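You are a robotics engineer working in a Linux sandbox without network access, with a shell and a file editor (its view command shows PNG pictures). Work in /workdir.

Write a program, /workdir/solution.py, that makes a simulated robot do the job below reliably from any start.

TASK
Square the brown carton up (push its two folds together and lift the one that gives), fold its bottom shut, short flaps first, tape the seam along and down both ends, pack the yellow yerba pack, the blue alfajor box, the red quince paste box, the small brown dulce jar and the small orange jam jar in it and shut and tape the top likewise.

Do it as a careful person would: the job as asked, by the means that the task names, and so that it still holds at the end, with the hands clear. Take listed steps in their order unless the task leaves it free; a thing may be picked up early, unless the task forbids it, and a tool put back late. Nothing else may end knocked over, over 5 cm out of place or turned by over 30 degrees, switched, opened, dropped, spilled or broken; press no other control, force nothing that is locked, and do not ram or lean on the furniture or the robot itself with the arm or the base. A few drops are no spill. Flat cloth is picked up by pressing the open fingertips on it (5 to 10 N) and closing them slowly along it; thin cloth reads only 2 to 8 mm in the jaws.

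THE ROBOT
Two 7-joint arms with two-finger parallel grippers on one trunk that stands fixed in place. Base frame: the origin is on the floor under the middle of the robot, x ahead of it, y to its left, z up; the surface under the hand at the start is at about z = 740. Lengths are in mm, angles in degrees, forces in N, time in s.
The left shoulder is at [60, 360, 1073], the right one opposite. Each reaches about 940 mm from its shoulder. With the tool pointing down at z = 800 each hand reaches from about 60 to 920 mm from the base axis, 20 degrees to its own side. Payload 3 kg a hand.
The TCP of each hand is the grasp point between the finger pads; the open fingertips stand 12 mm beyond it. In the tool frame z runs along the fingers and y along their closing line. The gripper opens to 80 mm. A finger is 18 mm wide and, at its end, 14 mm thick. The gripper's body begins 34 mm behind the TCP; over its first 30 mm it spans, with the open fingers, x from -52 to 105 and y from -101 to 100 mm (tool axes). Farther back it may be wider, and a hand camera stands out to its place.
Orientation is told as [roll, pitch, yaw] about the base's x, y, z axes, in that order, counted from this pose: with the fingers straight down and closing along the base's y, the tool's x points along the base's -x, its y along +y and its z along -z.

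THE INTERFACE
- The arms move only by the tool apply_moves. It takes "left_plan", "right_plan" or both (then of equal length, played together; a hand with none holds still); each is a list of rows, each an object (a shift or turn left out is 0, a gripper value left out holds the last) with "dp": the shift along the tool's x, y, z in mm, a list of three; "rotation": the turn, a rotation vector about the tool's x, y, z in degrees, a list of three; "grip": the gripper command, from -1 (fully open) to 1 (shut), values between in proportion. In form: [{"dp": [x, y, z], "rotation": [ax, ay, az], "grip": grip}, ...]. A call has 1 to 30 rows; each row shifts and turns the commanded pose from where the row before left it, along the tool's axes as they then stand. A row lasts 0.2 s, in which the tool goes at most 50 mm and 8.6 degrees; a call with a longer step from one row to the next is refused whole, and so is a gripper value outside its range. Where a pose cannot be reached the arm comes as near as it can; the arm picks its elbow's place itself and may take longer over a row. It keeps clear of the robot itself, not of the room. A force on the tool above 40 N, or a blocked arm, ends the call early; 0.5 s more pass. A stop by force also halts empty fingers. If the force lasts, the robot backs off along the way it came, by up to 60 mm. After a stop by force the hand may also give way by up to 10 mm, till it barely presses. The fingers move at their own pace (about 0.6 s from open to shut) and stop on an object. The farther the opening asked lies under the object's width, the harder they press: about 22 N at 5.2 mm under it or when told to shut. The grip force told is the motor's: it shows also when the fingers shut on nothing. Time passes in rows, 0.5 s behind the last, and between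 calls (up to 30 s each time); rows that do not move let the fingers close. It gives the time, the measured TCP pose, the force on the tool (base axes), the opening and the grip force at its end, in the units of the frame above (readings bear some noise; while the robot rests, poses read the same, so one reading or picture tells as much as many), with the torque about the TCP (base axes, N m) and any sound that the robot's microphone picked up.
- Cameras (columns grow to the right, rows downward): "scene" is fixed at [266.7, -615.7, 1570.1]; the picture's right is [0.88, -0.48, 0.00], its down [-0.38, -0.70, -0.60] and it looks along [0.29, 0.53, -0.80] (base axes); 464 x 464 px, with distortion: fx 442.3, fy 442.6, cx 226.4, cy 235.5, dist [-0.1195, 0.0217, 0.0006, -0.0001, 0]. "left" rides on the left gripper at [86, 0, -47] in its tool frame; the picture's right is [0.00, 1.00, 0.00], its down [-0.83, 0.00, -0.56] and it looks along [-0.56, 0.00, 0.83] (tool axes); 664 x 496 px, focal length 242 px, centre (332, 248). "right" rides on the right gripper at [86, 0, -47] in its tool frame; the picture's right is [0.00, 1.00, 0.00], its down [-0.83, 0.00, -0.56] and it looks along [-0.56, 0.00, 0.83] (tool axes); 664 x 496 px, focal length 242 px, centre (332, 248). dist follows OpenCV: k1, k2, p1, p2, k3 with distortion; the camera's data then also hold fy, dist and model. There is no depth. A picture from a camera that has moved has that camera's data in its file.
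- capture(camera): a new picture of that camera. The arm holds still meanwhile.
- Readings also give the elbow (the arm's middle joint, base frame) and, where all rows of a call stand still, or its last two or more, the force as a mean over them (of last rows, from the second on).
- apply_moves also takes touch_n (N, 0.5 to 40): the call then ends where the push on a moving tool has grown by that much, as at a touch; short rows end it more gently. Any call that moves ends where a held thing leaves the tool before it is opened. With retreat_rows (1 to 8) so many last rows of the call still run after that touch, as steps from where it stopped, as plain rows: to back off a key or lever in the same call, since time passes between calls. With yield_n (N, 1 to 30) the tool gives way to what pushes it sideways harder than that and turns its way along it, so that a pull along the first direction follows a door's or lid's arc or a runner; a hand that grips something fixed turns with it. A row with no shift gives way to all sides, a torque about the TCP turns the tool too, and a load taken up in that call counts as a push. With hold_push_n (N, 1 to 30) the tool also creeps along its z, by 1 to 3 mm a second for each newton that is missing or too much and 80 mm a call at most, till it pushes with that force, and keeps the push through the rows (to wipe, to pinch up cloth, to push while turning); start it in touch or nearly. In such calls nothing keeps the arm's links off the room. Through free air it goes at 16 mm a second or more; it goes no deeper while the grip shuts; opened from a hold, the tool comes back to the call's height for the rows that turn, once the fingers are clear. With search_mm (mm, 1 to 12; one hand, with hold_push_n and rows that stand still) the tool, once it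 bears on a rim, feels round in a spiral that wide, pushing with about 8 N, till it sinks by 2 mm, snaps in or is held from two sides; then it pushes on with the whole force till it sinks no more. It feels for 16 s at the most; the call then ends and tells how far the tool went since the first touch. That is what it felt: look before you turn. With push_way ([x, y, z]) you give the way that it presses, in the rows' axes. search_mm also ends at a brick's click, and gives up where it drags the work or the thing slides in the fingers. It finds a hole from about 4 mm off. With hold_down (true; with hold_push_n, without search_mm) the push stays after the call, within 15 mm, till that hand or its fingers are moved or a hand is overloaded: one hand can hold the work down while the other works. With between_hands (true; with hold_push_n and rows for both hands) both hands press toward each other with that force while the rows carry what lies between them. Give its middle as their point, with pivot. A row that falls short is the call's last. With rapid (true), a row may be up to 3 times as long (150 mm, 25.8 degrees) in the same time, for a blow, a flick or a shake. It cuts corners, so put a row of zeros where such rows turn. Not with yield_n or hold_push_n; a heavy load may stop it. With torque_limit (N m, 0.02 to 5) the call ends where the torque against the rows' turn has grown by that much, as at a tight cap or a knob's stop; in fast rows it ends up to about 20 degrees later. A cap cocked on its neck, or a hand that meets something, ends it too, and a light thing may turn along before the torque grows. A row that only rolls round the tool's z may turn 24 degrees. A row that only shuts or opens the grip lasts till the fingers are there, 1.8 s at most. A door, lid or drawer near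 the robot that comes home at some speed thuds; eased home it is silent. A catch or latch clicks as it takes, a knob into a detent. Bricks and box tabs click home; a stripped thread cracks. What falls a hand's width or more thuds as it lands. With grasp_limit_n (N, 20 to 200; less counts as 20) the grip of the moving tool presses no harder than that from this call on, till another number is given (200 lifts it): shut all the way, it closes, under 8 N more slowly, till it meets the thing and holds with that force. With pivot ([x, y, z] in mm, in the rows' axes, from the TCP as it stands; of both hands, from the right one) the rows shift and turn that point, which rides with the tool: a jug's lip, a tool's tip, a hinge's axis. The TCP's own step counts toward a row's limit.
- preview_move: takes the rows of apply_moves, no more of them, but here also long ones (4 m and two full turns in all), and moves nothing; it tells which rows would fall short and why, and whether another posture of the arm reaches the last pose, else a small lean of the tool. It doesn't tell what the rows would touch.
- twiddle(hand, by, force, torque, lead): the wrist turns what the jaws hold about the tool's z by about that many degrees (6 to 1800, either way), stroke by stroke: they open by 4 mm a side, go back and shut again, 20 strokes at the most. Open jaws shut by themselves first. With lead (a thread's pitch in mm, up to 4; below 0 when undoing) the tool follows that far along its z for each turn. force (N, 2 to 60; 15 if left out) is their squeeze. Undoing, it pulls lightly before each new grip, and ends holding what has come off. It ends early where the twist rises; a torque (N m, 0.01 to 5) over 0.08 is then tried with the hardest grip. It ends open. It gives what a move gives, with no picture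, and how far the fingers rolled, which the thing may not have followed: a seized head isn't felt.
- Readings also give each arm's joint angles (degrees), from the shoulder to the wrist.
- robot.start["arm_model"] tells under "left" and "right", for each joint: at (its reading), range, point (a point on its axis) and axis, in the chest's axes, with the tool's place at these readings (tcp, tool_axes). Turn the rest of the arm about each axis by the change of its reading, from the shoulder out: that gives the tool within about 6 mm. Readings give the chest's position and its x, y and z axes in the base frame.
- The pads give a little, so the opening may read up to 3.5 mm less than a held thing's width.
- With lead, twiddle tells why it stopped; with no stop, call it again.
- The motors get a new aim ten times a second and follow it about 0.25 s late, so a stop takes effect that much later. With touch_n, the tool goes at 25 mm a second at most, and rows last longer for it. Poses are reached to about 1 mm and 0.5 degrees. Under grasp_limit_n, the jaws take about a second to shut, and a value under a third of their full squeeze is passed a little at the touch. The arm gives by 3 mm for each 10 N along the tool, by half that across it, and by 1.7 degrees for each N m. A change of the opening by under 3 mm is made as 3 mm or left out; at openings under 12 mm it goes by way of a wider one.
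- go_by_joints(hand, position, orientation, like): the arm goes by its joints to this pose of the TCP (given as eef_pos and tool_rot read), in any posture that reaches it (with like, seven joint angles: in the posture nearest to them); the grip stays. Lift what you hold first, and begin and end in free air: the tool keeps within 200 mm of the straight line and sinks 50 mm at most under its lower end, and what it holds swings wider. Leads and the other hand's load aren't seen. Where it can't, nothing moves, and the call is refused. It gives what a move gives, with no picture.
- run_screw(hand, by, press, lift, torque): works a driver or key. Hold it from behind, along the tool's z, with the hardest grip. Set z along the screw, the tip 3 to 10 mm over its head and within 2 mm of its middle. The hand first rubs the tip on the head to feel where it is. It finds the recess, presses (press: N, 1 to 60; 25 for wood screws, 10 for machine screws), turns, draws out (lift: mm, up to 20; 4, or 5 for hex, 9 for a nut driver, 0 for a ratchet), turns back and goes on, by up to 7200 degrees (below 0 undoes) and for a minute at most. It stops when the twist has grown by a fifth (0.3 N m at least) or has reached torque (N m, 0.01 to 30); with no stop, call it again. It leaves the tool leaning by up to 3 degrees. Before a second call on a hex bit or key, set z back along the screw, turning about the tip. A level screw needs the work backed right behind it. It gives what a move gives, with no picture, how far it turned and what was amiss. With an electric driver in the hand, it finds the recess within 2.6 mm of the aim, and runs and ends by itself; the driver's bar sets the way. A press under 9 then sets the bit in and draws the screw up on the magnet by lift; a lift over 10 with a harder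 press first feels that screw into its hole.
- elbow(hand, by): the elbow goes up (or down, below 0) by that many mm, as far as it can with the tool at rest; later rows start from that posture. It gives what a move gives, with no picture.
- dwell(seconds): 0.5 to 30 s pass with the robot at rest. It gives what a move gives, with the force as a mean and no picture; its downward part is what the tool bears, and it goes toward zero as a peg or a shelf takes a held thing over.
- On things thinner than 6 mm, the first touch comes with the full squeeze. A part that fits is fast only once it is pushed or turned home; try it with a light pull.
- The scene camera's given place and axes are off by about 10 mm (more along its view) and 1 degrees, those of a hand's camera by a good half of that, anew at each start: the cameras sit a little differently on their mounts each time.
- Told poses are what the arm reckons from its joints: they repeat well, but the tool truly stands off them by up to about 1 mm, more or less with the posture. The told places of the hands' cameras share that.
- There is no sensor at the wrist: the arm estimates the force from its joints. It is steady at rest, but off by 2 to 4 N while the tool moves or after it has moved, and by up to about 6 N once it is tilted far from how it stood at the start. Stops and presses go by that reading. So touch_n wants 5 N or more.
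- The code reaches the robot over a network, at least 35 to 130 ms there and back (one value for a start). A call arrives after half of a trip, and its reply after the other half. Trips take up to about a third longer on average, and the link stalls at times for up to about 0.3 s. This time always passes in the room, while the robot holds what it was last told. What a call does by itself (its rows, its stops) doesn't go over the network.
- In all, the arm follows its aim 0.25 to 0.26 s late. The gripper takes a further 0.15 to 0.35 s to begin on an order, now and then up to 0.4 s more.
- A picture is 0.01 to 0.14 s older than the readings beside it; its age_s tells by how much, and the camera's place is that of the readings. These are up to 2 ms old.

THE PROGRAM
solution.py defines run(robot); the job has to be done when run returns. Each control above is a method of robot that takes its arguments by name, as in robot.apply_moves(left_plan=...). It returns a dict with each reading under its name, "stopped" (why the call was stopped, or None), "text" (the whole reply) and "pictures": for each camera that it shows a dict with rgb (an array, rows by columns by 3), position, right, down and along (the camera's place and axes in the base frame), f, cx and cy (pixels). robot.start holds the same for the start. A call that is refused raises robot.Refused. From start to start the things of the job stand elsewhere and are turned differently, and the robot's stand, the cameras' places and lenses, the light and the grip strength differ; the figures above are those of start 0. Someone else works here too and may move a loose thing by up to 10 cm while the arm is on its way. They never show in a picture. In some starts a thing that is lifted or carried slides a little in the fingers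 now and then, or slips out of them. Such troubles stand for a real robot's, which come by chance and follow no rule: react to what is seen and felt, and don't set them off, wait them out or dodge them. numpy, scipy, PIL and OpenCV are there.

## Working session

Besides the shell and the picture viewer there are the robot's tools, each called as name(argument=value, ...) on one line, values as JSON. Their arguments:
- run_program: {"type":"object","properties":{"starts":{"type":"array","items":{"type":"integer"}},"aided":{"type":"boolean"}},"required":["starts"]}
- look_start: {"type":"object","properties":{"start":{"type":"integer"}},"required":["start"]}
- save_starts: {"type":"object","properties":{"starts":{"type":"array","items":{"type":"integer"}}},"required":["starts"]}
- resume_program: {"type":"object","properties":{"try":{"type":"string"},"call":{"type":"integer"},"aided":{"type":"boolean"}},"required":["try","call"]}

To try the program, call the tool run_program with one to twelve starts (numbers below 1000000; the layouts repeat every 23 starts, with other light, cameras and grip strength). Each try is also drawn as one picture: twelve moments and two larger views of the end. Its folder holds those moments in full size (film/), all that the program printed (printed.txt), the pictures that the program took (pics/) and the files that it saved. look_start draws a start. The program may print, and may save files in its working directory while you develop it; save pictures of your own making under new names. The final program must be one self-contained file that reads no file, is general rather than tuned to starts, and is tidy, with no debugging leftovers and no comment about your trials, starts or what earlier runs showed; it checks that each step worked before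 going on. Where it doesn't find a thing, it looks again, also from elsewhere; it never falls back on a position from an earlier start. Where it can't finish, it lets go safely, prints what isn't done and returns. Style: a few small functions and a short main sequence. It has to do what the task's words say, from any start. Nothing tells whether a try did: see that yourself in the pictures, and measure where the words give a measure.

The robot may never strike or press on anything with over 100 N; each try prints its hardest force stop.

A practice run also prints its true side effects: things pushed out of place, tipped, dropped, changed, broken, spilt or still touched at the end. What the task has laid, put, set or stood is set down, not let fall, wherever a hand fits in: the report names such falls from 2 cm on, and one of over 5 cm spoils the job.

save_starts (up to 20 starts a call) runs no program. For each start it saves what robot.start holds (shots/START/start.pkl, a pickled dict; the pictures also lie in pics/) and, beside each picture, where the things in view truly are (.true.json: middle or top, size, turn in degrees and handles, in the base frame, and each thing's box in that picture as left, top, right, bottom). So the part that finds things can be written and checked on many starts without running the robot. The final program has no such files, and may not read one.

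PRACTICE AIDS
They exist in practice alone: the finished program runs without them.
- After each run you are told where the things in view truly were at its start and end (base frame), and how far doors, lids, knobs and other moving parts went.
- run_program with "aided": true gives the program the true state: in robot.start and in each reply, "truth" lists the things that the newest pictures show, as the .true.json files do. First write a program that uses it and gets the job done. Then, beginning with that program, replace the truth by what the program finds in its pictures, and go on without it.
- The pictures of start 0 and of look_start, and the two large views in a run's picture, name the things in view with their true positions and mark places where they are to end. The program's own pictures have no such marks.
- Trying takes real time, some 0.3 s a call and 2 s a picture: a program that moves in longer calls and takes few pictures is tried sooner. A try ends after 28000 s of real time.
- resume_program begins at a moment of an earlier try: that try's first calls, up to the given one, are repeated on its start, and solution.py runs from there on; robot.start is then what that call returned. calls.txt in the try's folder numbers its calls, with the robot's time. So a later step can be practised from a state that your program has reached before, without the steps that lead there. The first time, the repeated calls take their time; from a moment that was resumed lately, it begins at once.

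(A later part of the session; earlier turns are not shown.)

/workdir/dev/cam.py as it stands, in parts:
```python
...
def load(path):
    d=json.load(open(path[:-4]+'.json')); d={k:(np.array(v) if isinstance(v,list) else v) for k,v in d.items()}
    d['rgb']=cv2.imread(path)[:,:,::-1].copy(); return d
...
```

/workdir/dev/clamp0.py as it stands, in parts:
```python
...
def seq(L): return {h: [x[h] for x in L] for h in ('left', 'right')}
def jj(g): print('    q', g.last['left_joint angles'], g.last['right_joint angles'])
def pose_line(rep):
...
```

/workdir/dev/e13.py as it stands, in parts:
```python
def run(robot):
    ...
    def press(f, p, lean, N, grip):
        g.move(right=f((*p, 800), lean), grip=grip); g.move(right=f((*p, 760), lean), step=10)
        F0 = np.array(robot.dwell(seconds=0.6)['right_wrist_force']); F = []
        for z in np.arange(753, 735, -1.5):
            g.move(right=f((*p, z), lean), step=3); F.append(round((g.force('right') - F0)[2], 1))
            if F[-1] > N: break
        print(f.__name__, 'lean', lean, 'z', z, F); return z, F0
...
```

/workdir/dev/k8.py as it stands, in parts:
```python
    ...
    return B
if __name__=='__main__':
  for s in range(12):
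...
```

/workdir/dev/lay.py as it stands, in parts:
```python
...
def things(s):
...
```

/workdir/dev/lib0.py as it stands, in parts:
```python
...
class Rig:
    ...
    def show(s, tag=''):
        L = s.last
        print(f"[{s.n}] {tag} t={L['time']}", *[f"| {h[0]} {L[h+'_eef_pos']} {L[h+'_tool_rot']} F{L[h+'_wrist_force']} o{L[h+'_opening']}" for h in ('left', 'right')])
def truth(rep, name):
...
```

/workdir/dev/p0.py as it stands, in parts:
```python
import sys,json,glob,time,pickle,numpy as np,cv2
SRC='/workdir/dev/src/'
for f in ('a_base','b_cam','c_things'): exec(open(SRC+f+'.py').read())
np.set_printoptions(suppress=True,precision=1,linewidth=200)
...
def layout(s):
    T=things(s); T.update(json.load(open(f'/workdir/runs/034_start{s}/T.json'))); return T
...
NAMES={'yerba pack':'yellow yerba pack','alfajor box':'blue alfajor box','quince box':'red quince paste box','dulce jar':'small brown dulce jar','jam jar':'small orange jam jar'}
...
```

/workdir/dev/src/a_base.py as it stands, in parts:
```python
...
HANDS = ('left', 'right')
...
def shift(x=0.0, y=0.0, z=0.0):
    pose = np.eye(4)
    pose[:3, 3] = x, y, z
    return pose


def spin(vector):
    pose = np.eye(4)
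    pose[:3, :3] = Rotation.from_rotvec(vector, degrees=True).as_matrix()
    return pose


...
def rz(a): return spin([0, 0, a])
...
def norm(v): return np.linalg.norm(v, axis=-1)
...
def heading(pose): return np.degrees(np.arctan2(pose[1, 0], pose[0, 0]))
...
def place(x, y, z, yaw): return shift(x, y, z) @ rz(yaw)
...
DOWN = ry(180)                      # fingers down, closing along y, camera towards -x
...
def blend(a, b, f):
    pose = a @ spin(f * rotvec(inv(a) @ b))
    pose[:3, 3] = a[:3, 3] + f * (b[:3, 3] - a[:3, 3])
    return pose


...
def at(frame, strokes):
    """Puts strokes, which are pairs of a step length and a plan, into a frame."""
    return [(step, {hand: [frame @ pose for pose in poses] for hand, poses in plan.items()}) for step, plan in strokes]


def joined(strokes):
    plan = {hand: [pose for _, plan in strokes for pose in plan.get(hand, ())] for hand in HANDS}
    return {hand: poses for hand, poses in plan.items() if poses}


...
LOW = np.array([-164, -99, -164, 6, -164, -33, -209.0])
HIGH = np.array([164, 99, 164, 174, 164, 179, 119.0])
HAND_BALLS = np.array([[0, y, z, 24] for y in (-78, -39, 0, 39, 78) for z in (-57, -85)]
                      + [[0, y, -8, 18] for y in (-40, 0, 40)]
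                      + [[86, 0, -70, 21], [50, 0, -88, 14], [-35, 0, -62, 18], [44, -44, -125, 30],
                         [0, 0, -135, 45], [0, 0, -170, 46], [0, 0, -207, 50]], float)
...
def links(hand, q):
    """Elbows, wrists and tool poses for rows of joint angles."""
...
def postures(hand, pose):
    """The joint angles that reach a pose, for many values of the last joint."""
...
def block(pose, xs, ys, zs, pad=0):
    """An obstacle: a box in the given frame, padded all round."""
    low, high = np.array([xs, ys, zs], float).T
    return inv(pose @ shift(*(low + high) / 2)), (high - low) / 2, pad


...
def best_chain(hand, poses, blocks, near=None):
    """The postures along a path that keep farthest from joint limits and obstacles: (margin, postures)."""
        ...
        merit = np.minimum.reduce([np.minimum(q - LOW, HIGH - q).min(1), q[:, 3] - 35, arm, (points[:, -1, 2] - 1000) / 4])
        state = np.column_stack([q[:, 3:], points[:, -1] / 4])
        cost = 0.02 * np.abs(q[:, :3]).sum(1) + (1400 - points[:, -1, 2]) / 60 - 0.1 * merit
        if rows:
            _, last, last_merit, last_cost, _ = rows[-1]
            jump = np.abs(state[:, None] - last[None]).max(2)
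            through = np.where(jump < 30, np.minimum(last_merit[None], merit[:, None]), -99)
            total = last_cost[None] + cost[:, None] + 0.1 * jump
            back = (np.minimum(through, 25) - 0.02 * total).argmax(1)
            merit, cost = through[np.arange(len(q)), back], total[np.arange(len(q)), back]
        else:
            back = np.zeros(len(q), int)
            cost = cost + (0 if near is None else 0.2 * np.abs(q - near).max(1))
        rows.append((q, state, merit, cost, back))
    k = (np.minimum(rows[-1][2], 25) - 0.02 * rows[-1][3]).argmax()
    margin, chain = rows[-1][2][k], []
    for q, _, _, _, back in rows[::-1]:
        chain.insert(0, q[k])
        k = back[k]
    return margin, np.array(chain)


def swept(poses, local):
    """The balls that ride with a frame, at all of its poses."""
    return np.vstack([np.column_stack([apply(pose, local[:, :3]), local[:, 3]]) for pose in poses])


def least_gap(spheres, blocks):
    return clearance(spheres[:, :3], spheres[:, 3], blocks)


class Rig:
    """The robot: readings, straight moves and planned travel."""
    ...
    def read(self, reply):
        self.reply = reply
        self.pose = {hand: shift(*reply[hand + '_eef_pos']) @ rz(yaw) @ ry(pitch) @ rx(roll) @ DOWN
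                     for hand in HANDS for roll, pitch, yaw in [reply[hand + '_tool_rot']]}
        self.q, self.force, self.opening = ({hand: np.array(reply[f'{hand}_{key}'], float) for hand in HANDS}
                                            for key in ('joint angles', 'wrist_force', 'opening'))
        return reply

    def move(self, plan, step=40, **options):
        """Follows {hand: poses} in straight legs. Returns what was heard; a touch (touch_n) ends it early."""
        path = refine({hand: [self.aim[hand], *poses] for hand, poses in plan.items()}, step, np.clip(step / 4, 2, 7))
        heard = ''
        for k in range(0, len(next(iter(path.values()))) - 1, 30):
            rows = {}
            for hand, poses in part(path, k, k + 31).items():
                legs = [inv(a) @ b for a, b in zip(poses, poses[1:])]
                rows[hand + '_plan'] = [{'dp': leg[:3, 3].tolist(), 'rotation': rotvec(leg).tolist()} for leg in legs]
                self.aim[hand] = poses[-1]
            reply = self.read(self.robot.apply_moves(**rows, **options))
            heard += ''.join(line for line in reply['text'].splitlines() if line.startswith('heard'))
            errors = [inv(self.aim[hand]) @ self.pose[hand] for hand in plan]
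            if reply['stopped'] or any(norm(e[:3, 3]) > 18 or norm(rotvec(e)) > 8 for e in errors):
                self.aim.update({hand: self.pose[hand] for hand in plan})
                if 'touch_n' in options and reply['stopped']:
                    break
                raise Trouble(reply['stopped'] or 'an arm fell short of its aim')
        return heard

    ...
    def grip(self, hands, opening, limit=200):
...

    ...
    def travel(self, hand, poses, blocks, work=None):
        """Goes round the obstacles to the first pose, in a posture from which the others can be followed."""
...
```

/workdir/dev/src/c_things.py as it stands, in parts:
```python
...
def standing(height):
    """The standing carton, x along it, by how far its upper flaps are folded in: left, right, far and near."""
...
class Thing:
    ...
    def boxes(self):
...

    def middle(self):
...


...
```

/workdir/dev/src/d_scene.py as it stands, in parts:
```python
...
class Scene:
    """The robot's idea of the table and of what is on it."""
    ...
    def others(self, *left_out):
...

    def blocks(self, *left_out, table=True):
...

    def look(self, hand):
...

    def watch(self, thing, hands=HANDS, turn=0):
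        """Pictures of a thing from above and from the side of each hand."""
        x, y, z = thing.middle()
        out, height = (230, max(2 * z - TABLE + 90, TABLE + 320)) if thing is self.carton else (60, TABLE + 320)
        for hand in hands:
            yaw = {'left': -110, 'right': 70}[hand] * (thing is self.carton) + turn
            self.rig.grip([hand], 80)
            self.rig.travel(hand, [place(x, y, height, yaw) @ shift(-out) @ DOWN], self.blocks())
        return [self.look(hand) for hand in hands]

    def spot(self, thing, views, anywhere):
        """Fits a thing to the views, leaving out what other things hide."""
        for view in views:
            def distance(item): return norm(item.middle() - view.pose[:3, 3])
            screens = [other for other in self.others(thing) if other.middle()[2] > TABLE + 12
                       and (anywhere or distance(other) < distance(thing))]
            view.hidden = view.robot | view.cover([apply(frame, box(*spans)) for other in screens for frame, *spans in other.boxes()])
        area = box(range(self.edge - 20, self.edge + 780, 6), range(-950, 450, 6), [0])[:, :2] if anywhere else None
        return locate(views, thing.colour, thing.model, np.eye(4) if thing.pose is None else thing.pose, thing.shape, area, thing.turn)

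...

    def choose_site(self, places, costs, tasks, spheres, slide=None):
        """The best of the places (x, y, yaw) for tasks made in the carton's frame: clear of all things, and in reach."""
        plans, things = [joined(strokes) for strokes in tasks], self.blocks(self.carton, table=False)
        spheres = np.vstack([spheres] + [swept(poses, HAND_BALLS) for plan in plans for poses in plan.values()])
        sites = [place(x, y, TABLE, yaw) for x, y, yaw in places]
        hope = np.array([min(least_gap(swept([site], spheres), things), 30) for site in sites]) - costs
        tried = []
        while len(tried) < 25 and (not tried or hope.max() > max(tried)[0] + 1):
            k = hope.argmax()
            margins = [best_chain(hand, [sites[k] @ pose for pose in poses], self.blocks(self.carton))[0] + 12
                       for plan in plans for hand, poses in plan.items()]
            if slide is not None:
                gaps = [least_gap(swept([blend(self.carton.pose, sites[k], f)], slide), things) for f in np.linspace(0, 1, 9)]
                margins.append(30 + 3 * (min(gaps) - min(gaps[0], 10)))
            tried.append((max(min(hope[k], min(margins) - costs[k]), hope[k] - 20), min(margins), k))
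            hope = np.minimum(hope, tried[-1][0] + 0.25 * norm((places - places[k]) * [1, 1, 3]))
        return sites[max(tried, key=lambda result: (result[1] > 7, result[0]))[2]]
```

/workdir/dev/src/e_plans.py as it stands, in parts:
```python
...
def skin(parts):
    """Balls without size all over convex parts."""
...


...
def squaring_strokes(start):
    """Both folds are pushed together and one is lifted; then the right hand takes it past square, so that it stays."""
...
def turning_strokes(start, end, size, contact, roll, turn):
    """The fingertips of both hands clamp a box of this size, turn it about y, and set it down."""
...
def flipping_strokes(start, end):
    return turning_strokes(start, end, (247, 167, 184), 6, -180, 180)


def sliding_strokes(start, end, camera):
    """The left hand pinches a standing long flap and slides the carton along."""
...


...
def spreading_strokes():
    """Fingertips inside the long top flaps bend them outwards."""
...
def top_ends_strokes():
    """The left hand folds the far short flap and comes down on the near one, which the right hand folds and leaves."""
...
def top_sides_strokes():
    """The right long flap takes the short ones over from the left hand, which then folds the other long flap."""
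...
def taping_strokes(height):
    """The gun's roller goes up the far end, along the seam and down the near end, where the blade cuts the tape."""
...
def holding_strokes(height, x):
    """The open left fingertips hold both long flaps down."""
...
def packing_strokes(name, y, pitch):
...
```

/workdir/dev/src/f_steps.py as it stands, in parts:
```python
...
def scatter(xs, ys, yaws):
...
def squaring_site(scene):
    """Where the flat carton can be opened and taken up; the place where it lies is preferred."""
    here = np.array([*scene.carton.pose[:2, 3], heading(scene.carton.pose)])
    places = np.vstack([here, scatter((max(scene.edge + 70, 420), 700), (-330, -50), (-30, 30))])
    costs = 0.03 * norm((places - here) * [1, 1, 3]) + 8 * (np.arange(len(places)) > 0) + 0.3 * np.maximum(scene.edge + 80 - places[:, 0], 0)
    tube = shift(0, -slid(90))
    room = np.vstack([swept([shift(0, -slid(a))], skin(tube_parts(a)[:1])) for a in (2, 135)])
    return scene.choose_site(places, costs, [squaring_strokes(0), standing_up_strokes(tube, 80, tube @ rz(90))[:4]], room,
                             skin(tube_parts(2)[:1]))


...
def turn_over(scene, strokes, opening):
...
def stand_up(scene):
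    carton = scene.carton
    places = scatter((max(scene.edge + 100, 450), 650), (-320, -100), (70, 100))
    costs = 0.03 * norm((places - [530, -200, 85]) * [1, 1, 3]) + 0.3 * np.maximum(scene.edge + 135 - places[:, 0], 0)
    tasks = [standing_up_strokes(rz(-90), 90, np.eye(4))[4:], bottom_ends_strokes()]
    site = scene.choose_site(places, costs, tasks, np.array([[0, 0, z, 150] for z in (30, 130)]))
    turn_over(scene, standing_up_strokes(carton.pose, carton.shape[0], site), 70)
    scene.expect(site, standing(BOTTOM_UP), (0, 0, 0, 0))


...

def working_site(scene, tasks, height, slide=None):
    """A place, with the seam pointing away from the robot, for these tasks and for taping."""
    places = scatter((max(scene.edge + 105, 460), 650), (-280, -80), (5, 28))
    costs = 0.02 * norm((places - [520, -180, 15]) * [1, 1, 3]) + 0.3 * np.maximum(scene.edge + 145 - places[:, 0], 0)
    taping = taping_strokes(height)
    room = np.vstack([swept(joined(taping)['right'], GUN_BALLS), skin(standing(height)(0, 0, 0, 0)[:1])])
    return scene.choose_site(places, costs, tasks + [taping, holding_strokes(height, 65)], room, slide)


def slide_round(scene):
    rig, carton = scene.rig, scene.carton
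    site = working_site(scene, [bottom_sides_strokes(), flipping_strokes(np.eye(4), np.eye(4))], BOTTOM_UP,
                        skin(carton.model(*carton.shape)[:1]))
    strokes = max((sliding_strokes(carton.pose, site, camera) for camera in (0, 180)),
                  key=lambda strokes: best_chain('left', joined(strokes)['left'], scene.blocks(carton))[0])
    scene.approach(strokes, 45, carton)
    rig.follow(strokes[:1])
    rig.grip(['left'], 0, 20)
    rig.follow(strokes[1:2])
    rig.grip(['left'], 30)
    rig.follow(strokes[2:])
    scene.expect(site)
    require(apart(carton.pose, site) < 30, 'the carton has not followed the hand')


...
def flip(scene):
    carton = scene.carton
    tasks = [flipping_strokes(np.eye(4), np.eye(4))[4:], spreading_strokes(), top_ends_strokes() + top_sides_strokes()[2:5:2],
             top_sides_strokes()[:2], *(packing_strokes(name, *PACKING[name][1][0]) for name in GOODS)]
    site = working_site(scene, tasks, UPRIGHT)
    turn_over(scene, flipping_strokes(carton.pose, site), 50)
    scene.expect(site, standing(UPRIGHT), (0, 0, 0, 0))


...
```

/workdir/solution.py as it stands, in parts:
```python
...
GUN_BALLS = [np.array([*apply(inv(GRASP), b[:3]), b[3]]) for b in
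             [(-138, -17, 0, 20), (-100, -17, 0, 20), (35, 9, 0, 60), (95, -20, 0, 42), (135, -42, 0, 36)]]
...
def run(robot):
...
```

```bash
cd /workdir/dev; cat > mock.py <<'E'
import sys,json,time,numpy as np
SRC='/workdir/dev/src/'
for f in ('a_base','b_cam','c_things','d_scene','e_plans','f_steps'): exec(compile(open(SRC+f+'.py').read(),f,'exec'))
np.set_printoptions(suppress=True,precision=1,linewidth=200)
import pickle
LAY=json.load(open('/workdir/dev/layouts.json'))
class Mock:
    class Refused(Exception): pass
    def __init__(s,start):
        S=pickle.load(open(f'/workdir/shots/{start}/start.pkl','rb')); s.q={h:np.array(S[h+'_joint angles']) for h in HANDS}
        s.p={h:links(h,s.q[h][None])[2][0] for h in HANDS}; s.o={h:80. for h in HANDS}; s.start=s.rep(); s.n=0; s.low=99
    def rep(s,stop=None):
        r={'stopped':stop,'text':''}
        for h in HANDS:
            e=Rotation.from_matrix((s.p[h]@DOWN)[:3,:3]).as_euler('xyz',degrees=True)
            r.update({h+'_eef_pos':s.p[h][:3,3],h+'_tool_rot':e,h+'_joint angles':s.q[h],h+'_wrist_force':[0,0,0],h+'_opening':s.o[h]})
        return r
    def apply_moves(s,left_plan=None,right_plan=None,**k):
        s.n+=1
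        for h,rows in (('left',left_plan),('right',right_plan)):
            for r in rows or []:
                if 'grip' in r: s.o[h]=40*(1-r['grip']); continue
                p=s.p[h]@shift(*r['dp'])@spin(r['rotation']); q=postures(h,p)
                if not len(q): return s.rep('unreachable '+h)
                m=np.minimum(np.minimum(q-LOW,HIGH-q).min(1),15); d=np.abs(q-s.q[h]); d=np.maximum(d[:,3:].max(1),d[:,:3].max(1)/4)
                j=(d-0.7*m).argmin()
                if d[j]>35: return s.rep(f'jump {h} {s.q[h]} {q[j]}')
                s.p[h],s.q[h]=p,q[j]
        return s.rep()
    def go_by_joints(s,hand,position,orientation,like):
        s.n+=1; s.q[hand]=np.array(like); s.p[hand]=links(hand,s.q[hand][None])[2][0]; return s.rep()
def survey(self):
    L=LAY[str(self.start)]; self.edge=L['edge']
    for n,t in self.things.items(): t.pose=place(*L[n][:2],TABLE,L[n][2])
def find(self,thing,views=None,hands=HANDS):
    if not views: self.watch(thing,hands)
Scene.look=lambda s,h:None; Scene.find=find; require=lambda *a:None; taped=lambda *a:[0]
STEPS[0]=('look',survey)
_cs=Scene.choose_site
def cs(self,places,costs,tasks,spheres,slide=None):
    t=time.time(); s=_cs(self,places,costs,tasks,spheres,slide); plans=[joined(k) for k in tasks]; B=self.blocks(self.carton,table=False)
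    g=min([least_gap(swept([s],spheres),B)]+[least_gap(swept([s@p for p in P],HAND_BALLS),B) for pl in plans for P in pl.values()])
    m=[round(min(best_chain(h,[s@p for p in P],self.blocks(self.carton))[0] for h,P in pl.items())) for pl in plans]
    print(f'  ({s[0,3]:.0f} {s[1,3]:.0f} {heading(s):.0f}) g{g:.0f} m{m} {time.time()-t:.0f}s'.replace(', ',','),end='',flush=True); return s
Scene.choose_site=cs
if __name__=='__main__':
  for st in map(int,sys.argv[1:]):
    Scene.start=st; r=Mock(st); t=time.time(); print(st,LAY[str(st)]['edge'],np.round(LAY[str(st)]['carton']),end=''); run(r); print(' calls',r.n,f'{time.time()-t:.0f}s')
E
cat > mklay.py <<'E'
from p0 import *
NAMES.update({'tape gun':'red tape gun','tray':'green parts tray'})
edges=[298,496,348,400,496,448,398,446,348,202,346,448]
feet=[(717,-251,-3),(981,-260,-6),(805,-305,0),(857,-309,0),(958,-334,-4),(884,-287,6),(870,-47,4),(931,-233,-7),(791,-272,2),(628,-243,6),(823,-330,-10),(937,-287,10)]
L={}
for s in range(12):
    T=layout(s); c=T['brown carton']; L[s]={'edge':edges[s],'leaflet':feet[s],'carton':[*c['centre'][:2],c['yaw']+90]}
    for n,m in NAMES.items():
        if m in T: L[s][n]=[*T[m]['centre'][:2],T[m]['yaw']]
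        else: print(s,n,'missing'); L[s][n]=[*np.mean([T[NAMES[k]]['centre'][:2] for k in ('alfajor box','quince box')],0),T['yellow yerba pack']['yaw']]
json.dump(L,open('layouts.json','w'))
E
python3 mklay.py; (timeout 560 python3 mock.py 2 2>&1 | tail -20 > m1.txt &) ; timeout 560 python3 mock.py 1 2>&1 | tail; cat m1.txt
```

```text
4 tray missing
1 496 [ 747. -172.  -22.]Stopped, since a place is out of the left arm's reach. Not done: square the carton, stand it bottom up, fold the short bottom flaps, slide it round, fold the long bottom flaps, tape the bottom, turn it upright, open the top, pack the yerba pack, pack the alfajor box, pack the quince box, pack the dulce jar, pack the jam jar, shut the top, tape the top
 calls 1 0s
```

```bash
cd /workdir/dev; cat m1.txt; cat > k10.py <<'E'
from mock import *
for h,yaws in (('left',range(-150,-20,20)),('right',range(30,160,20))):
  print(h,list(yaws))
  for x,y in ((450,-250),(530,-200),(620,-200),(750,-250),(750,-350),(600,-380),(530,-100)):
    print(x,y,[round(best_chain(h,[place(x,y,1075,a)@shift(-230)@DOWN],[])[0]) for a in yaws])
E
python3 k10.py
```

```text
left [-150, -130, -110, -90, -70, -50, -30]
450 -250 [7, 47, 69, 55, 47, 46, 52]
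530 -200 [-99, 33, 60, 62, 51, 47, 51]
620 -200 [-99, -99, 34, 59, 65, 59, 61]
750 -250 [-99, -99, -99, -99, 34, 46, 45]
750 -350 [-99, -99, -99, -99, -99, 15, 5]
600 -380 [-99, -99, -99, 26, 45, 48, 40]
530 -100 [21, 50, 67, 51, 40, 34, 36]
right [30, 50, 70, 90, 110, 130, 150]
450 -250 [7, 13, 24, 31, 43, 55, 61]
530 -200 [16, 23, 29, 42, 57, 67, 53]
620 -200 [25, 31, 44, 59, 62, 41, 15]
750 -250 [45, 56, 67, 44, -5, -99, -99]
750 -350 [47, 60, 60, 35, -99, -99, -99]
600 -380 [25, 36, 50, 66, 56, 38, 21]
530 -100 [21, 24, 28, 41, 56, 66, 49]
```

```bash
cd /workdir/dev; python3 - <<'E'
s=open('src/d_scene.py').read()
a=s.index("    def watch("); b=s.index("    def spot(")
s=s[:a]+'''    def watch(self, thing, hands=HANDS, turn=0):
        """Pictures of a thing from above and from the side of each hand."""
        x, y, z = thing.middle()
        wide, height = thing is self.carton, max(2 * z - TABLE + 90, TABLE + 320)
        for hand in hands:
            yaw = {'left': -110, 'right': 70}[hand] * wide + turn
            poses = [place(x, y, height, yaw + aside) @ shift(-60 - 170 * wide - back) @ DOWN
                     for back in (0, 100) for aside in (0, 20, -20, 40, -40, 60, -60)]
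            self.rig.grip([hand], 80)
            self.rig.travel(hand, [next((p for p in poses if best_chain(hand, [p], self.blocks())[0] > 12), poses[0])], self.blocks())
        return [self.look(hand) for hand in hands]

'''+s[b:]
open('src/d_scene.py','w').write(s)
E
(timeout 560 python3 mock.py 2 2>&1 | tail -20 > m1.txt &) ; timeout 560 python3 mock.py 1 2>&1 | tail; sleep 20; cat m1.txt
```

```text
1 496 [ 747. -172.  -22.]  (675 -173 -13) g30 m[25,38] 2s  (675 -173 -13) g30 m[25,38] 2s  (632 -203 83) g36 m[19,37] 1s  (602 -82 12) g24 m[49,43,8,31] 4sa_base:326: UserWarning: Gimbal lock detected. Setting third angle to zero since it is not possible to uniquely determine all angles.
a_base:239: UserWarning: Gimbal lock detected. Setting third angle to zero since it is not possible to uniquely determine all angles.
Stopped, since jump left [ 86.6   4.2 -52.2 121.5   4.   56.   44. ] [-54.6   3.4  88.4 124.6  -4.2  55.4  48. ]. Not done: tape the bottom, turn it upright, open the top, pack the yerba pack, pack the alfajor box, pack the quince box, pack the dulce jar, pack the jam jar, shut the top, tape the top
 calls 174 11s
2 348 [ 560. -235.    0.]  (528 -216 -4) g30 m[29,45] 2s  (528 -216 -4) g30 m[29,45] 2s  (486 -217 100) g32 m[26,25] 1s  (544 -199 19) g35 m[45,18,22,17] 4sa_base:326: UserWarning: Gimbal lock detected. Setting third angle to zero since it is not possible to uniquely determine all angles.
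a_base:239: UserWarning: Gimbal lock detected. Setting third angle to zero since it is not possible to uniquely determine all angles.
Stopped, since jump right [-114.7   95.1   93.8  157.1   -1.2   66.4   60. ] [ 54.8 -45.4 -71.6 154.2  40.6  84.1  20. ]. Not done: tape the bottom, turn it upright, open the top, pack the yerba pack, pack the alfajor box, pack the quince box, pack the dulce jar, pack the jam jar, shut the top, tape the top
 calls 184 10s
```

```bash
cd /workdir/dev; python3 - <<'E'
s=open('mock.py').read()
s=s.replace("d=np.abs(q-s.q[h]); d=np.maximum(d[:,3:].max(1),d[:,:3].max(1)/4)\n                j=(d-0.7*m).argmin()","E=links(h,q)[0]; d=np.maximum(np.abs(q-s.q[h])[:,3:].max(1),norm(E-links(h,s.q[h][None])[0])/4)\n                j=(d-1.1*m+0.01*np.abs(q-s.q[h])[:,:3].sum(1)-0.1*E[:,2]).argmin()")
s=s.replace("import pickle","import pickle,warnings; warnings.simplefilter('ignore')")
open('mock.py','w').write(s)
E
(timeout 560 python3 mock.py 0 2 4 6 8 10 2>&1 | sed 's/Not done: \([^,]*\).*/@\1/' > m1.txt &) ; timeout 560 python3 mock.py 1 3 5 7 9 11 2>&1 | sed 's/Not done: \([^,]*\).*/@\1/'; sleep 30; cat m1.txt
```

```text
1 496 [ 747. -172.  -22.]  (675 -173 -13) g30 m[25,38] 2s  (675 -173 -13) g30 m[25,38] 2s  (632 -203 83) g36 m[19,37] 1s  (602 -82 12) g24 m[49,43,8,31] 4s  (641 -184 10) g33 m[41,45,-99,64,-99,-99,-99,-99,-99,-99,-99] 6sStopped, since a place is out of the left arm's reach. @pack the yerba pack
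 calls 266 18s
3 400 [ 610. -235.    0.]  (479 -262 7) g18 m[25,25] 2s  (479 -262 7) g18 m[25,25] 2s  (538 -252 87) g33 m[27,25] 2s  (551 -269 28) g32 m[47,-99,19,-99] 3sStopped, since a place is out of the left arm's reach. @tape the bottom
 calls 154 10s
5 448 [ 598. -124.   12.]  (594 -82 19) g33 m[34,25] 2s  (594 -82 19) g33 m[34,25] 2s  (589 -165 83) g30 m[23,29] 1s  (582 -108 17) g32 m[45,30,15,33] 3s  (582 -108 17) g32 m[30,52,22,57,28,29,29,36,24,15,40] 4s calls 477 17s
7 446 [ 621. -280.    4.]  (586 -262 -12) g30 m[33,43] 2s  (586 -262 -12) g30 m[33,43] 2s  (592 -287 100) g30 m[30,25] 2s  (560 -182 27) g30 m[44,6,14,23] 4sStopped, since a place is out of the left arm's reach. @slide it round
 calls 108 11s
9 202 [ 413. -165.   11.]  (432 -175 -19) g15 m[6,10] 2s  (432 -175 -19) g15 m[6,10] 2sStopped, since jump right [-85.7 -40.2  91.9 166.8  84.1  47.6 -52. ] [-105.   -15.7  107.8  166.2   76.6   23.   -52. ]. @square the carton
 calls 44 4s
11 448 [ 736. -260.   -1.]  (577 -252 -1) g40 m[40,46] 2s  (577 -252 -1) g40 m[40,46] 2s  (586 -304 96) g31 m[31,25] 2s  (554 -195 18) g39 m[46,22,21,12] 5sStopped, since a place is out of the left arm's reach. @slide it round
 calls 113 12s
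0 298 [ 521. -183.  -34.]  (425 -76 4) g27 m[21,26] 2s  (425 -76 4) g27 m[21,26] 2s  (528 -203 90) g32 m[31,25] 1s  (529 -197 17) g31 m[41,19,19,24] 3s  (535 -113 24) g34 m[17,42,15,51,41,41,41,46,36,20,54] 8s calls 498 21s
2 348 [ 560. -235.    0.]  (528 -216 -4) g30 m[29,45] 2s  (528 -216 -4) g30 m[29,45] 2s  (486 -217 100) g32 m[26,25] 2s  (544 -199 19) g35 m[45,18,22,17] 4s  (537 -155 20) g28 m[20,41,13,48,27,27,27,34,20,19,43] 7s calls 476 21s
4 496 [ 619. -287.   24.]  (589 -263 7) g34 m[41,38] 2s  (589 -263 7) g34 m[41,38] 2s  (627 -278 99) g28 m[25,25] 2s  (642 -186 18) g43 m[58,28,-99,-99] 4sStopped, since a place is out of the left arm's reach. @slide it round
 calls 113 10s
6 398 [ 606. -113.  -13.]  (490 -168 -18) g31 m[15,17] 2s  (490 -168 -18) g31 m[15,17] 2sStopped, since jump right [101.3  82.1 -97.3 155.1  86.5  90.6 -36. ] [106.   55.7 -99.3 155.8  74.3  66.7 -32. ]. @square the carton
 calls 40 4s
8 348 [ 495. -171.    1.]  (446 -138 -0) g38 m[22,29] 2s  (446 -138 -0) g38 m[22,29] 2sStopped, since jump right [ 94.7  72.4 -88.9 151.4  87.   80.6 -56. ] [ 94.9  46.5 -88.4 152.4  73.7  57.9 -52. ]. @square the carton
 calls 40 4s
10 346 [ 499. -237.   27.]  (463 -267 -3) g37 m[24,38] 2s  (463 -267 -3) g37 m[24,38] 2s  (624 -250 85) g31 m[19,33] 2s  (501 -186 14) g30 m[35,23,12,35] 4s  (531 -177 10) g21 m[31,36,9,42,20,22,22,29,15,8,35] 6s calls 486 22s
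```

```bash
cd /workdir/dev; cat > k11.py <<'E'
from mock import *
I=np.eye(4); W=[block(I,(200,1400),(-1100,600),(600,740))]
ts=top_sides_strokes()
T={'flip':flipping_strokes(I,I),'tapeB':taping_strokes(181),'tapeT':taping_strokes(101),'hold':holding_strokes(101,65),'topE':top_ends_strokes()+ts[2:5:2],'yerba':packing_strokes('yerba pack',-8,12),'yerba25':packing_strokes('yerba pack',0,25),'dulce':packing_strokes('dulce jar',-30,-5),'jam':packing_strokes('jam jar',30,25),
 'slide0':sliding_strokes(I,I,0),'slide180':sliding_strokes(I,I,180)}
Y=(-280,-220,-160,-100,-40)
for n,st in T.items():
    print(n)
    for x in (480,540,600,650):
        print(' ',x,' | '.join(' '.join(f"{max(min(best_chain(h,[place(x,y,740,a)@p for p in P],W)[0] for h,P in joined(st).items()),-9):3.0f}" for y in Y) for a in (0,10,20,30)))
E
python3 k11.py
```

```text
flip
  480  37  33  30  29  29 |  21  25  26  28  26 |   1   6  12  20  24 |  -9  -9  -9   3  11
  540  43  43  40  39  39 |  25  28  33  38  34 |   8  13  19  25  28 |  -9  -9   0   8  16
  600  45  48  50  50  50 |  34  35  40  41  44 |  16  21  25  28  33 |  -9   0   6  13  21
  650  39  44  47  49  45 |  40  43  46  46  47 |  23  26  27  33  37 |  -9  -9   9  14  14
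tapeB
  480   7  -9  -9  -9   5 |  17  10  -9  -9  -9 |  25  19  14   5  -9 |  28  25  23  19  14
  540  10  -9  -9  -9  11 |  21  14   5  -9  -9 |  25  25  19  13   8 |  23  23  21  15  -9
  600  13   5  -5   3  12 |  15  19  13   9   9 |  -9  -9  -9  -9  -9 |  -9  -9  -9  -9  -9
  650  -9   2   6   4  -9 |  -9  -9  -9  -9  -9 |  -9  -9  -9  -9  -9 |  -9  -9  -9  -9  -9
tapeT
  480   8  -9  -9  -9   7 |  17  10  -9  -9  -9 |  25  20  14   5  -9 |  28  25  24  19  14
  540  10  -9  -9  -9  11 |  21  14   4  -9  -6 |  25  25  20  14   9 |  24  24  22  16   2
  600  14   6   1   5  13 |  16  20  14  11  11 |  -9  -9  -9  -9  -9 |  -9  -9  -9  -9  -9
  650  -9   6  10   8  -9 |  -9  -9  -9  -9  -9 |  -9  -9  -9  -9  -9 |  -9  -9  -9  -9  -9
hold
  480  -9  32  49  62  64 |   8  36  52  63  62 |  17  40  55  59  59 |  24  43  47  47  51
  540  -9   5  33  49  60 |  -9  14  37  51  62 |  -9  21  41  54  63 |  -9  27  45  55  55
  600  -9  -9   1  30  44 |  -9  -9  11  34  47 |  -9  -9  19  38  50 |  -9  -9  25  41  53
  650  -9  -9  -9  -9  27 |  -9  -9  -9   8  30 |  -9  -9  -9  16  34 |  -9  -9  -9  22  38
topE
  480  -9  -9  -9  -8   5 |  -9  -9  -7   4   7 |  -5  -6   3   6  11 |   2   3   5   8  13
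  540  -9  -9   8  10  14 |  -9   8  11  13  16 |  -9  12  13  16  20 |  11  14  16  18  23
  600  -9  -9  -9  20  23 |  -9  -9   6  24  25 |  -9  -9  21  25  25 |  -9   6  25  25  26
  650  -9  -9  -9  -9  12 |  -9  -9  -9  -9  23 |  -9  -9  -9  14  31 |  -9  -9  -2  26  35
yerba
  480  -9  18  42  54  59 |  -9  20  42  54  60 |  -9  17  41  55  61 |  -9  16  40  55  61
  540  -9  -9  24  43  55 |  -9  -9  24  43  54 |  -9  -9  24  43  54 |  -9  -9  22  42  54
  600  -9  -9  -9  23  41 |  -9  -9  -9  23  40 |  -9  -9  -9  23  40 |  -9  -9  -9  22  40
  650  -9  -9  -9  -9  22 |  -9  -9  -9  -9  21 |  -9  -9  -9  -9  21 |  -9  -9  -9  -9  22
yerba25
  480  -9  -9  27  47  57 |  -9  -9  26  46  56 |  -9  -9  22  43  56 |  -9  -9  19  41  55
  540  -9  -9  -9  31  48 |  -9  -9  -9  29  46 |  -9  -9  -9  26  44 |  -9  -9  -9  23  42
  600  -9  -9  -9  -9  30 |  -9  -9  -9  -9  27 |  -9  -9  -9  -9  24 |  -9  -9  -9  -9  21
  650  -9  -9  -9  -9  -0 |  -9  -9  -9  -9  -9 |  -9  -9  -9  -9  -9 |  -9  -9  -9  -9  -9
dulce
  480  -9  30  49  60  55 |  -9  28  47  60  55 |  -9  26  46  60  56 |  -9  25  46  60  56
  540  -9   5  35  51  60 |  -9  -4  33  50  60 |  -9  -9  31  48  60 |  -9  -9  30  47  60
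  600  -9  -9  13  36  51 |  -9  -9   7  34  48 |  -9  -9   1  32  47 |  -9  -9  -9  30  45
  650  -9  -9  -9  17  37 |  -9  -9  -9  12  34 |  -9  -9  -9   7  31 |  -9  -9  -9   1  29
jam
  480  -9  16  40  56  62 |  -9  11  38  54  62 |  -9   5  36  52  62 |  -9   1  34  51  62
  540  -9  -9  25  44  57 |  -9  -9  20  41  55 |  -9  -9  16  39  53 |  -9  -9  13  37  51
  600  -9  -9  -9  27  44 |  -9  -9  -9  23  40 |  -9  -9  -9  18  38 |  -9  -9  -9  14  35
  650  -9  -9  -9  -9  29 |  -9  -9  -9  -9  24 |  -9  -9  -9  -9  19 |  -9  -9  -9  -9  14
slide0
  480  47  61  62  53  45 |  49  59  59  51  43 |  43  47  51  49  41 |  35  35  39  43  40
  540  32  49  61  63  55 |  36  52  63  61  53 |  38  51  55  59  51 |  39  39  43  47  49
  600   6  33  48  59  67 |  15  37  51  62  64 |  19  40  54  63  62 |  22  42  47  51  55
  650  -9  11  33  46  56 |  -9  19  38  50  59 |  -9  24  41  53  62 |  -9  26  43  55  59
slide180
  480  47  61  62  53  45 |  49  63  60  51  43 |  51  64  59  49  41 |  52  65  58  48  40
  540  32  49  61  63  55 |  36  52  64  61  53 |  38  54  66  59  51 |  40  55  67  58  49
  600   6  33  48  59  65 |  15  37  51  62  64 |  19  40  54  64  62 |  22  42  55  66  60
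  650  -9  11  33  46  56 |  -9  19  38  50  59 |  -9  24  41  53  62 |  -9  26  43  55  64
```

```bash
cd /workdir/dev; python3 - <<'E'
s=open('src/d_scene.py').read()
a=s.index("    def choose_site(")
s=s[:a]+'''    def choose_site(self, places, costs, tasks, spheres, slide=None):
        """The best of the places (x, y, yaw) for tasks made in the carton's frame: clear of all things, and in reach."""
        def margins(site):
            if slide is not None:
                gaps = [least_gap(swept([blend(self.carton.pose, site, f)], slide), things) for f in np.linspace(0, 1, 9)]
                yield 30 + 3 * (min(gaps) - min(gaps[0], 10))
            for k, (hand, poses) in enumerate(list(ways)):
                ways.insert(0, ways.pop(k))
                yield 1.5 * best_chain(hand, [site @ pose for pose in poses], everything)[0] + 3

        things, everything = self.blocks(self.carton, table=False), self.blocks(self.carton)
        ways = [way for strokes in tasks for way in joined(strokes).items()]
        spheres = np.vstack([spheres] + [swept(poses, HAND_BALLS) for _, poses in ways])
        sites = [place(x, y, TABLE, yaw) for x, y, yaw in places]
        hopes = np.array([min(least_gap(swept([site], spheres), things), 30) for site in sites]) - costs
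        best, chosen = -999, None
        for k in np.argsort(-hopes):
            value = hopes[k]
            for margin in margins(sites[k]) if value > best else ():
                value = min(value, margin - costs[k])
                if value <= best:
                    break
            if value > best:
                best, chosen = value, sites[k]
        return chosen
'''
open('src/d_scene.py','w').write(s)
s=open('src/f_steps.py').read()
s=s.replace("0.3 * np.maximum(scene.edge + 80 - places[:, 0], 0)","0.1 * np.maximum(510 - places[:, 0], 0)")
a=s.index("def working_site("); b=s.index("    strokes = max((sliding")
s=s[:a]+'''def working_site(scene, slide=None):
    """A place, with the seam pointing away from the robot, for taping, turning and packing the carton."""
    places = scatter((max(scene.edge + 102, 460), max(scene.edge + 140, 600)), (-240, -40), (5, 28))
    costs = 0.02 * norm((places - [520, -160, 18]) * [1, 1, 3]) + 0.15 * np.maximum(scene.edge + 145 - places[:, 0], 0)
    tasks = [taping_strokes(BOTTOM_UP), taping_strokes(UPRIGHT), flipping_strokes(np.eye(4), np.eye(4)), spreading_strokes(),
             top_ends_strokes() + top_sides_strokes()[2:5:2], top_sides_strokes()[:2], holding_strokes(UPRIGHT, 65),
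             *(packing_strokes(name, *PACKING[name][1][0]) for name in GOODS)]
    room = np.vstack([swept(joined(tasks[1])['right'], GUN_BALLS), skin(standing(UPRIGHT)(-70, -70, 0, 0))])
    return scene.choose_site(places, costs, tasks, room, slide)


def slide_round(scene):
    rig, carton = scene.rig, scene.carton
    site = working_site(scene, skin(carton.model(*carton.shape)[:1]))
'''+s[b:]
a=s.index("    tasks = [flipping_strokes(np.eye(4), np.eye(4))[4:]"); b=s.index("    turn_over(scene, flipping")
s=s[:a]+"    site = working_site(scene)\n"+s[b:]
s=s.replace("(max(scene.edge + 100, 450), 650), (-320, -100), (70, 100))","(max(scene.edge + 100, 450), 650), (-260, -80), (70, 100))").replace("[530, -200, 85]","[530, -170, 85]")
open('src/f_steps.py','w').write(s)
E
(timeout 560 python3 mock.py 0 2 4 6 8 10 2>&1 | sed 's/Not done: \([^,]*\).*/@\1/' > m1.txt &) ; timeout 560 python3 mock.py 1 3 5 7 9 11 2>&1 | sed 's/Not done: \([^,]*\).*/@\1/'; sleep 30; cat m1.txt
```

```text
1 496 [ 747. -172.  -22.]  (675 -173 -13) g30 m[25,38] 2s  (675 -173 -13) g30 m[25,38] 2s  (632 -183 95) g31 m[27,25] 2s  (603 -117 11) g52 m[11,12,41,53,24,57,28,13,19,19,27,12] 26s  (603 -117 11) g52 m[11,12,41,53,24,57,28,13,19,19,27,12] 23s calls 480 60s
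3 400 [ 610. -235.    0.]  (630 -238 -19) g15 m[16,33] 2s  (630 -238 -19) g15 m[16,33] 2s  (551 -256 85) g32 m[27,29] 2s  (533 -168 28) g-2 m[25,25,3,43,14,52,44,22,22,22,30,12] 10s  (536 -154 27) g-2 m[25,25,6,44,15,53,46,26,26,26,34,19] 9s calls 494 31s
5 448 [ 598. -124.   12.]  (594 -82 19) g33 m[34,25] 2s  (594 -82 19) g33 m[34,25] 2s  (584 -158 85) g39 m[27,29] 1s  (573 -126 18) g37 m[18,18,26,50,19,55,39,25,25,25,32,19] 12s  (573 -126 18) g37 m[18,18,26,50,19,55,39,25,25,25,32,19] 12s calls 479 33s
7 446 [ 621. -280.    4.]  (560 -235 3) g33 m[38,42] 2s  (560 -235 3) g33 m[38,42] 2s  (597 -240 71) g25 m[11,25] 2s  (550 -157 21) g13 m[21,22,19,44,15,52,39,21,21,21,29,12] 10s  (550 -157 21) g13 m[21,22,19,44,15,52,39,21,21,21,29,12] 9s calls 474 29s
9 202 [ 413. -165.   11.]  (449 -136 12) g12 m[25,21] 2s  (449 -136 12) g12 m[25,21] 2s  (453 -235 95) g26 m[27,25] 1s  (462 -77 26) g5 m[10,10,11,26,6,40,51,59,60,59,59,60] 4s  (462 -77 26) g5 m[10,10,11,26,6,40,51,59,60,59,59,60] 4s calls 536 22s
11 448 [ 736. -260.   -1.]  (577 -252 -1) g40 m[40,46] 2s  (577 -252 -1) g40 m[40,46] 2s  (554 -238 99) g29 m[29,25] 2s  (551 -166 13) g17 m[11,13,30,41,13,47,33,17,19,19,27,10] 8s  (551 -166 13) g17 m[11,13,30,41,13,47,33,17,19,19,27,10] 7s calls 482 25s
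0 298 [ 521. -183.  -34.]  (458 -129 -12) g26 m[14,17] 3s  (458 -129 -12) g26 m[14,17] 2sStopped, since jump right [108.6  83.6 -98.4 156.   86.2  92.2 -36. ] [ 113.8   58.  -100.7  156.6   74.4   68.9  -32. ]. @square the carton
 calls 40 5s
2 348 [ 560. -235.    0.]  (528 -216 -4) g30 m[29,45] 2s  (528 -216 -4) g30 m[29,45] 2s  (544 -255 71) g37 m[19,25] 2sStopped, since jump right [ 30.9  43.7 -68.5 129.9  88.7 123.4  -8. ] [-10.2  19.6 -22.5 131.1  72.1  95.6   0. ]. @stand it bottom up
 calls 69 6s
4 496 [ 619. -287.   24.]  (589 -263 7) g34 m[41,38] 2s  (589 -263 7) g34 m[41,38] 2s  (607 -165 100) g32 m[31,25] 2s  (599 -122 13) g22 m[12,14,36,53,23,57,29,13,18,18,26,10] 11s  (599 -122 13) g22 m[12,14,36,53,23,57,29,13,18,18,26,10] 9sStopped, since a place is out of the left arm's reach. @pack the dulce jar
 calls 353 31s
6 398 [ 606. -113.  -13.]  (503 -161 -20) g29 m[16,15] 2s  (503 -161 -20) g29 m[16,15] 2s  (548 -155 73) g31 m[23,23] 2s  (556 -124 24) g30 m[19,20,18,47,18,55,46,31,31,31,38,25] 8s  (556 -124 24) g30 m[19,20,18,47,18,55,46,31,31,31,38,25] 8s calls 490 29s
8 348 [ 495. -171.    1.]  (446 -138 -0) g38 m[22,29] 2s  (446 -138 -0) g38 m[22,29] 2sStopped, since jump right [ 94.7  72.4 -88.9 151.4  87.   80.6 -56. ] [ 94.9  46.5 -88.4 152.4  73.7  57.9 -52. ]. @square the carton
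 calls 40 4s
10 346 [ 499. -237.   27.]  (464 -219 -0) g33 m[25,34] 2s  (464 -219 -0) g33 m[25,34] 2sStopped, since jump right [ 86.6  88.  -98.2 146.8  86.   99.7 -60. ] [ 90.9  61.8 -96.9 147.7  73.4  76.5 -56. ]. @square the carton
 calls 38 4s
```

```bash
cd /workdir/dev; cat > k12.py <<'E'
from mock import *
I=np.eye(4); W=[block(I,(200,1400),(-1100,600),(600,740))]
for site in (place(446,-138,740,0),place(528,-216,740,-4)):
    P=joined(at(site,squaring_strokes(0)))['right']; m,c=best_chain('right',P,W); print(m); print(np.column_stack([c,links('right',c)[0]])[[0,3,9,14,17,-1]].round())
for st,site in ((3,place(533,-168,740,28)),(9,place(462,-77,740,26)),(7,place(550,-157,740,21))):
    Scene.start=st; sc=Scene(Rig(Mock(st))); survey(sc)
    tasks = dict(tb=taping_strokes(BOTTOM_UP), tt=taping_strokes(UPRIGHT), flip=flipping_strokes(np.eye(4), np.eye(4)), spread=spreading_strokes(),
             ends=top_ends_strokes(),sides=top_sides_strokes())
    S={k:np.vstack([swept(p,HAND_BALLS) for p in joined(t).values()]) for k,t in tasks.items()}
    S['gun']=swept(joined(tasks['tt'])['right'], GUN_BALLS); S['body']=skin(standing(UPRIGHT)(-70, -70, 0, 0))
    for k,b in S.items(): print(st,k,min((round(least_gap(swept([site],b),[block(*e) for e in t.boxes()])),t.name) for t in sc.others(sc.carton)),end='; ')
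    print()
E
python3 k12.py
```

```text
21.991683598836005
[[  89.   62.  -90.  151.   80.   73.  -60.  146.  -82. 1221.]
 [  25.   21.  -21.  150.   59.   18.  -52.  239. -308. 1341.]
 [ -77.  -55.   84.  152.   73.   68.  -48.   84.  -94. 1261.]
 [ -59.  -31.   81.  151.   57.   48.  -24.   50. -186. 1349.]
 [ -67.  -18.   96.  150.   49.   34.  -12.   94. -230. 1371.]
 [ -45.  -35.   46.  150.   37.   63.  -24.    6. -222. 1364.]]
28.918867037621055
[[ -15.    8.    0.  143.   15.   31.  -24.  183. -393. 1374.]
 [  -6.   25.   -4.  140.   31.   19.  -36.  264. -387. 1326.]
 [   4.    3.  -11.  145.   15.   34.  -16.  156. -369. 1385.]
 [  42.    2.  -36.  144.   17.   34.   -4.  151. -343. 1386.]
 [   3.    8.   10.  143.   14.   28.    4.  181. -341. 1376.]
 [  -3.  -12.   -4.  140.    9.   53.   -8.   75. -366. 1399.]]
3 tb (188, 'leaflet'); 3 tt (141, 'leaflet'); 3 flip (1, 'tray'); 3 spread (73, 'alfajor box'); 3 ends (69, 'alfajor box'); 3 sides (39, 'alfajor box'); 3 gun (30, 'tray'); 3 body (-2, 'tray'); 
9 tb (59, 'leaflet'); 9 tt (12, 'leaflet'); 9 flip (21, 'alfajor box'); 9 spread (80, 'alfajor box'); 9 ends (104, 'alfajor box'); 9 sides (63, 'alfajor box'); 9 gun (6, 'leaflet'); 9 body (8, 'leaflet'); 
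7 tb (235, 'alfajor box'); 7 tt (167, 'alfajor box'); 7 flip (14, 'jam jar'); 7 spread (95, 'jam jar'); 7 ends (120, 'alfajor box'); 7 sides (87, 'jam jar'); 7 gun (14, 'tray'); 7 body (16, 'tray'); 
```

```bash
cd /workdir/dev; sed -i 's/np.minimum(through, 25) - 0.02 \* total/np.minimum(through, 18) - 0.04 * total/; s/np.minimum(rows\[-1\]\[2\], 25) - 0.02 \* rows/np.minimum(rows[-1][2], 18) - 0.04 * rows/' src/a_base.py; cat > k12.py <<'E'
from mock import *
I=np.eye(4); W=[block(I,(200,1400),(-1100,600),(600,740))]
for site in (place(446,-138,740,0),):
    P=joined(at(site,squaring_strokes(0)))['right']; m,c=best_chain('right',P,W); print(m); print(np.column_stack([c,links('right',c)[0]])[[0,3,9,14,17,-1]].round())
P=joined(flipping_strokes(I,I))['left']
for k in (3,7,11,14,19): b=swept([P[k]],HAND_BALLS); j=(b[:,2]-b[:,3]).argmin(); print(k,P[k][:3,3].round(),'cam',b[13].round(),'low',j,b[j].round())
for roll,turn in ((-180,180),(-160,180),(-200,180),(0,-180),(0,180),(180,-180),(-90,180),(90,-180),(-135,180),(-45,180),(-225,180)):
    print(roll,turn,[[round(best_chain(h,p,W)[0]) for h,p in joined(turning_strokes(s,s,(247,167,184),6,roll,turn)).items()] for s in (place(505,-200,740,20),place(600,-110,740,10),place(470,-100,740,25))])
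E
python3 k12.py
```

```text
17.988601745650044
[[ -86.  -11.   84.  156.   38.   31.  -36.  139. -303. 1385.]
 [   0.   19.    1.  153.   42.   11.  -40.  239. -358. 1346.]
 [ -64.  -21.   72.  155.   46.   40.  -32.   92. -245. 1377.]
 [  13.   -7.    5.  156.   17.   30.    4.  101. -343. 1397.]
 [ -42.    2.   67.  153.   14.   24.   12.  141. -331. 1388.]
 [  -0.  -25.    4.  152.   12.   53.   -4.    3. -354. 1394.]]
3 [  0.  93. 101.] cam [  0. 182.  34.  21.] low 13 [  0. 182.  34.  21.]
7 [  4.  93. 176.] cam [-30. 179. 116.  21.] low 13 [-30. 179. 116.  21.]
11 [  6.  91. 169.] cam [-80. 161. 169.  21.] low 8 [  6. 148.  91.  24.]
14 [  3.  92. 166.] cam [-66. 147. 235.  21.] low 8 [-59. 149. 118.  24.]
19 [ 0. 93. 88.] cam [ -0. 140. 188.  21.] low 15 [  0. 161.  69.  18.]
-180 180 [[11, 53], [43, 53], [10, 50]]
-160 180 [[11, 54], [42, 51], [10, 50]]
-200 180 [[10, 33], [29, 37], [8, 33]]
0 -180 [[10, 53], [42, 53], [8, 49]]
0 180 [[-99, -99], [-99, -99], [-99, -99]]
180 -180 [[-99, -99], [-99, -99], [-99, -99]]
-90 180 [[11, 7], [11, -99], [10, 7]]
90 -180 [[10, 7], [7, -99], [9, 3]]
-135 180 [[11, 47], [39, 35], [10, 43]]
-45 180 [[9, -99], [-99, -99], [9, -99]]
-225 180 [[-99, 21], [17, 21], [-99, 21]]
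```

```bash
cd /workdir/dev; sed -i 's/(247, 167, 184), 6, -180, 180)/(247, 167, 184), 25, -180, 180)/' src/e_plans.py; cat > k12.py <<'E'
from mock import *
I=np.eye(4); W=[block(I,(200,1400),(-1100,600),(600,740))]
for y,pitch,turn in ((30,25,0),(-30,-5,0),(30,25,180),(30,10,180),(-8,12,180),(0,25,180)):
    print(y,pitch,turn,[round(best_chain('left',joined(at(s@rz(turn),packing_strokes('jam jar',y,pitch)))['left'],W)[0]) for s in (place(505,-200,740,20),place(600,-110,740,10),place(470,-100,740,25),place(540,-160,740,18))])
for s,L in LAY.items(): print(s,[(round(np.hypot(L[n][0]-60,L[n][1]-360))) for n in GOODS],end=' ')
E
python3 k12.py
```

```text
30 25 0 [8, 18, 53, 17]
-30 -5 0 [27, 31, 61, 32]
30 25 180 [33, 21, 33, 25]
30 10 180 [25, 17, 33, 21]
-8 12 180 [29, 21, 37, 21]
0 25 180 [25, 21, 33, 21]
0 [597, 505, 732, 677, 670] 1 [699, 608, 831, 765, 783] 2 [724, 816, 589, 649, 653] 3 [579, 597, 579, 627, 523] 4 [797, 793, 821, 859, 757] 5 [634, 726, 499, 564, 559] 6 [622, 538, 749, 712, 676] 7 [668, 757, 537, 611, 583] 8 [585, 534, 677, 673, 598] 9 [533, 458, 651, 625, 575] 10 [658, 685, 637, 694, 591] 11 [740, 726, 780, 710, 809] 
```

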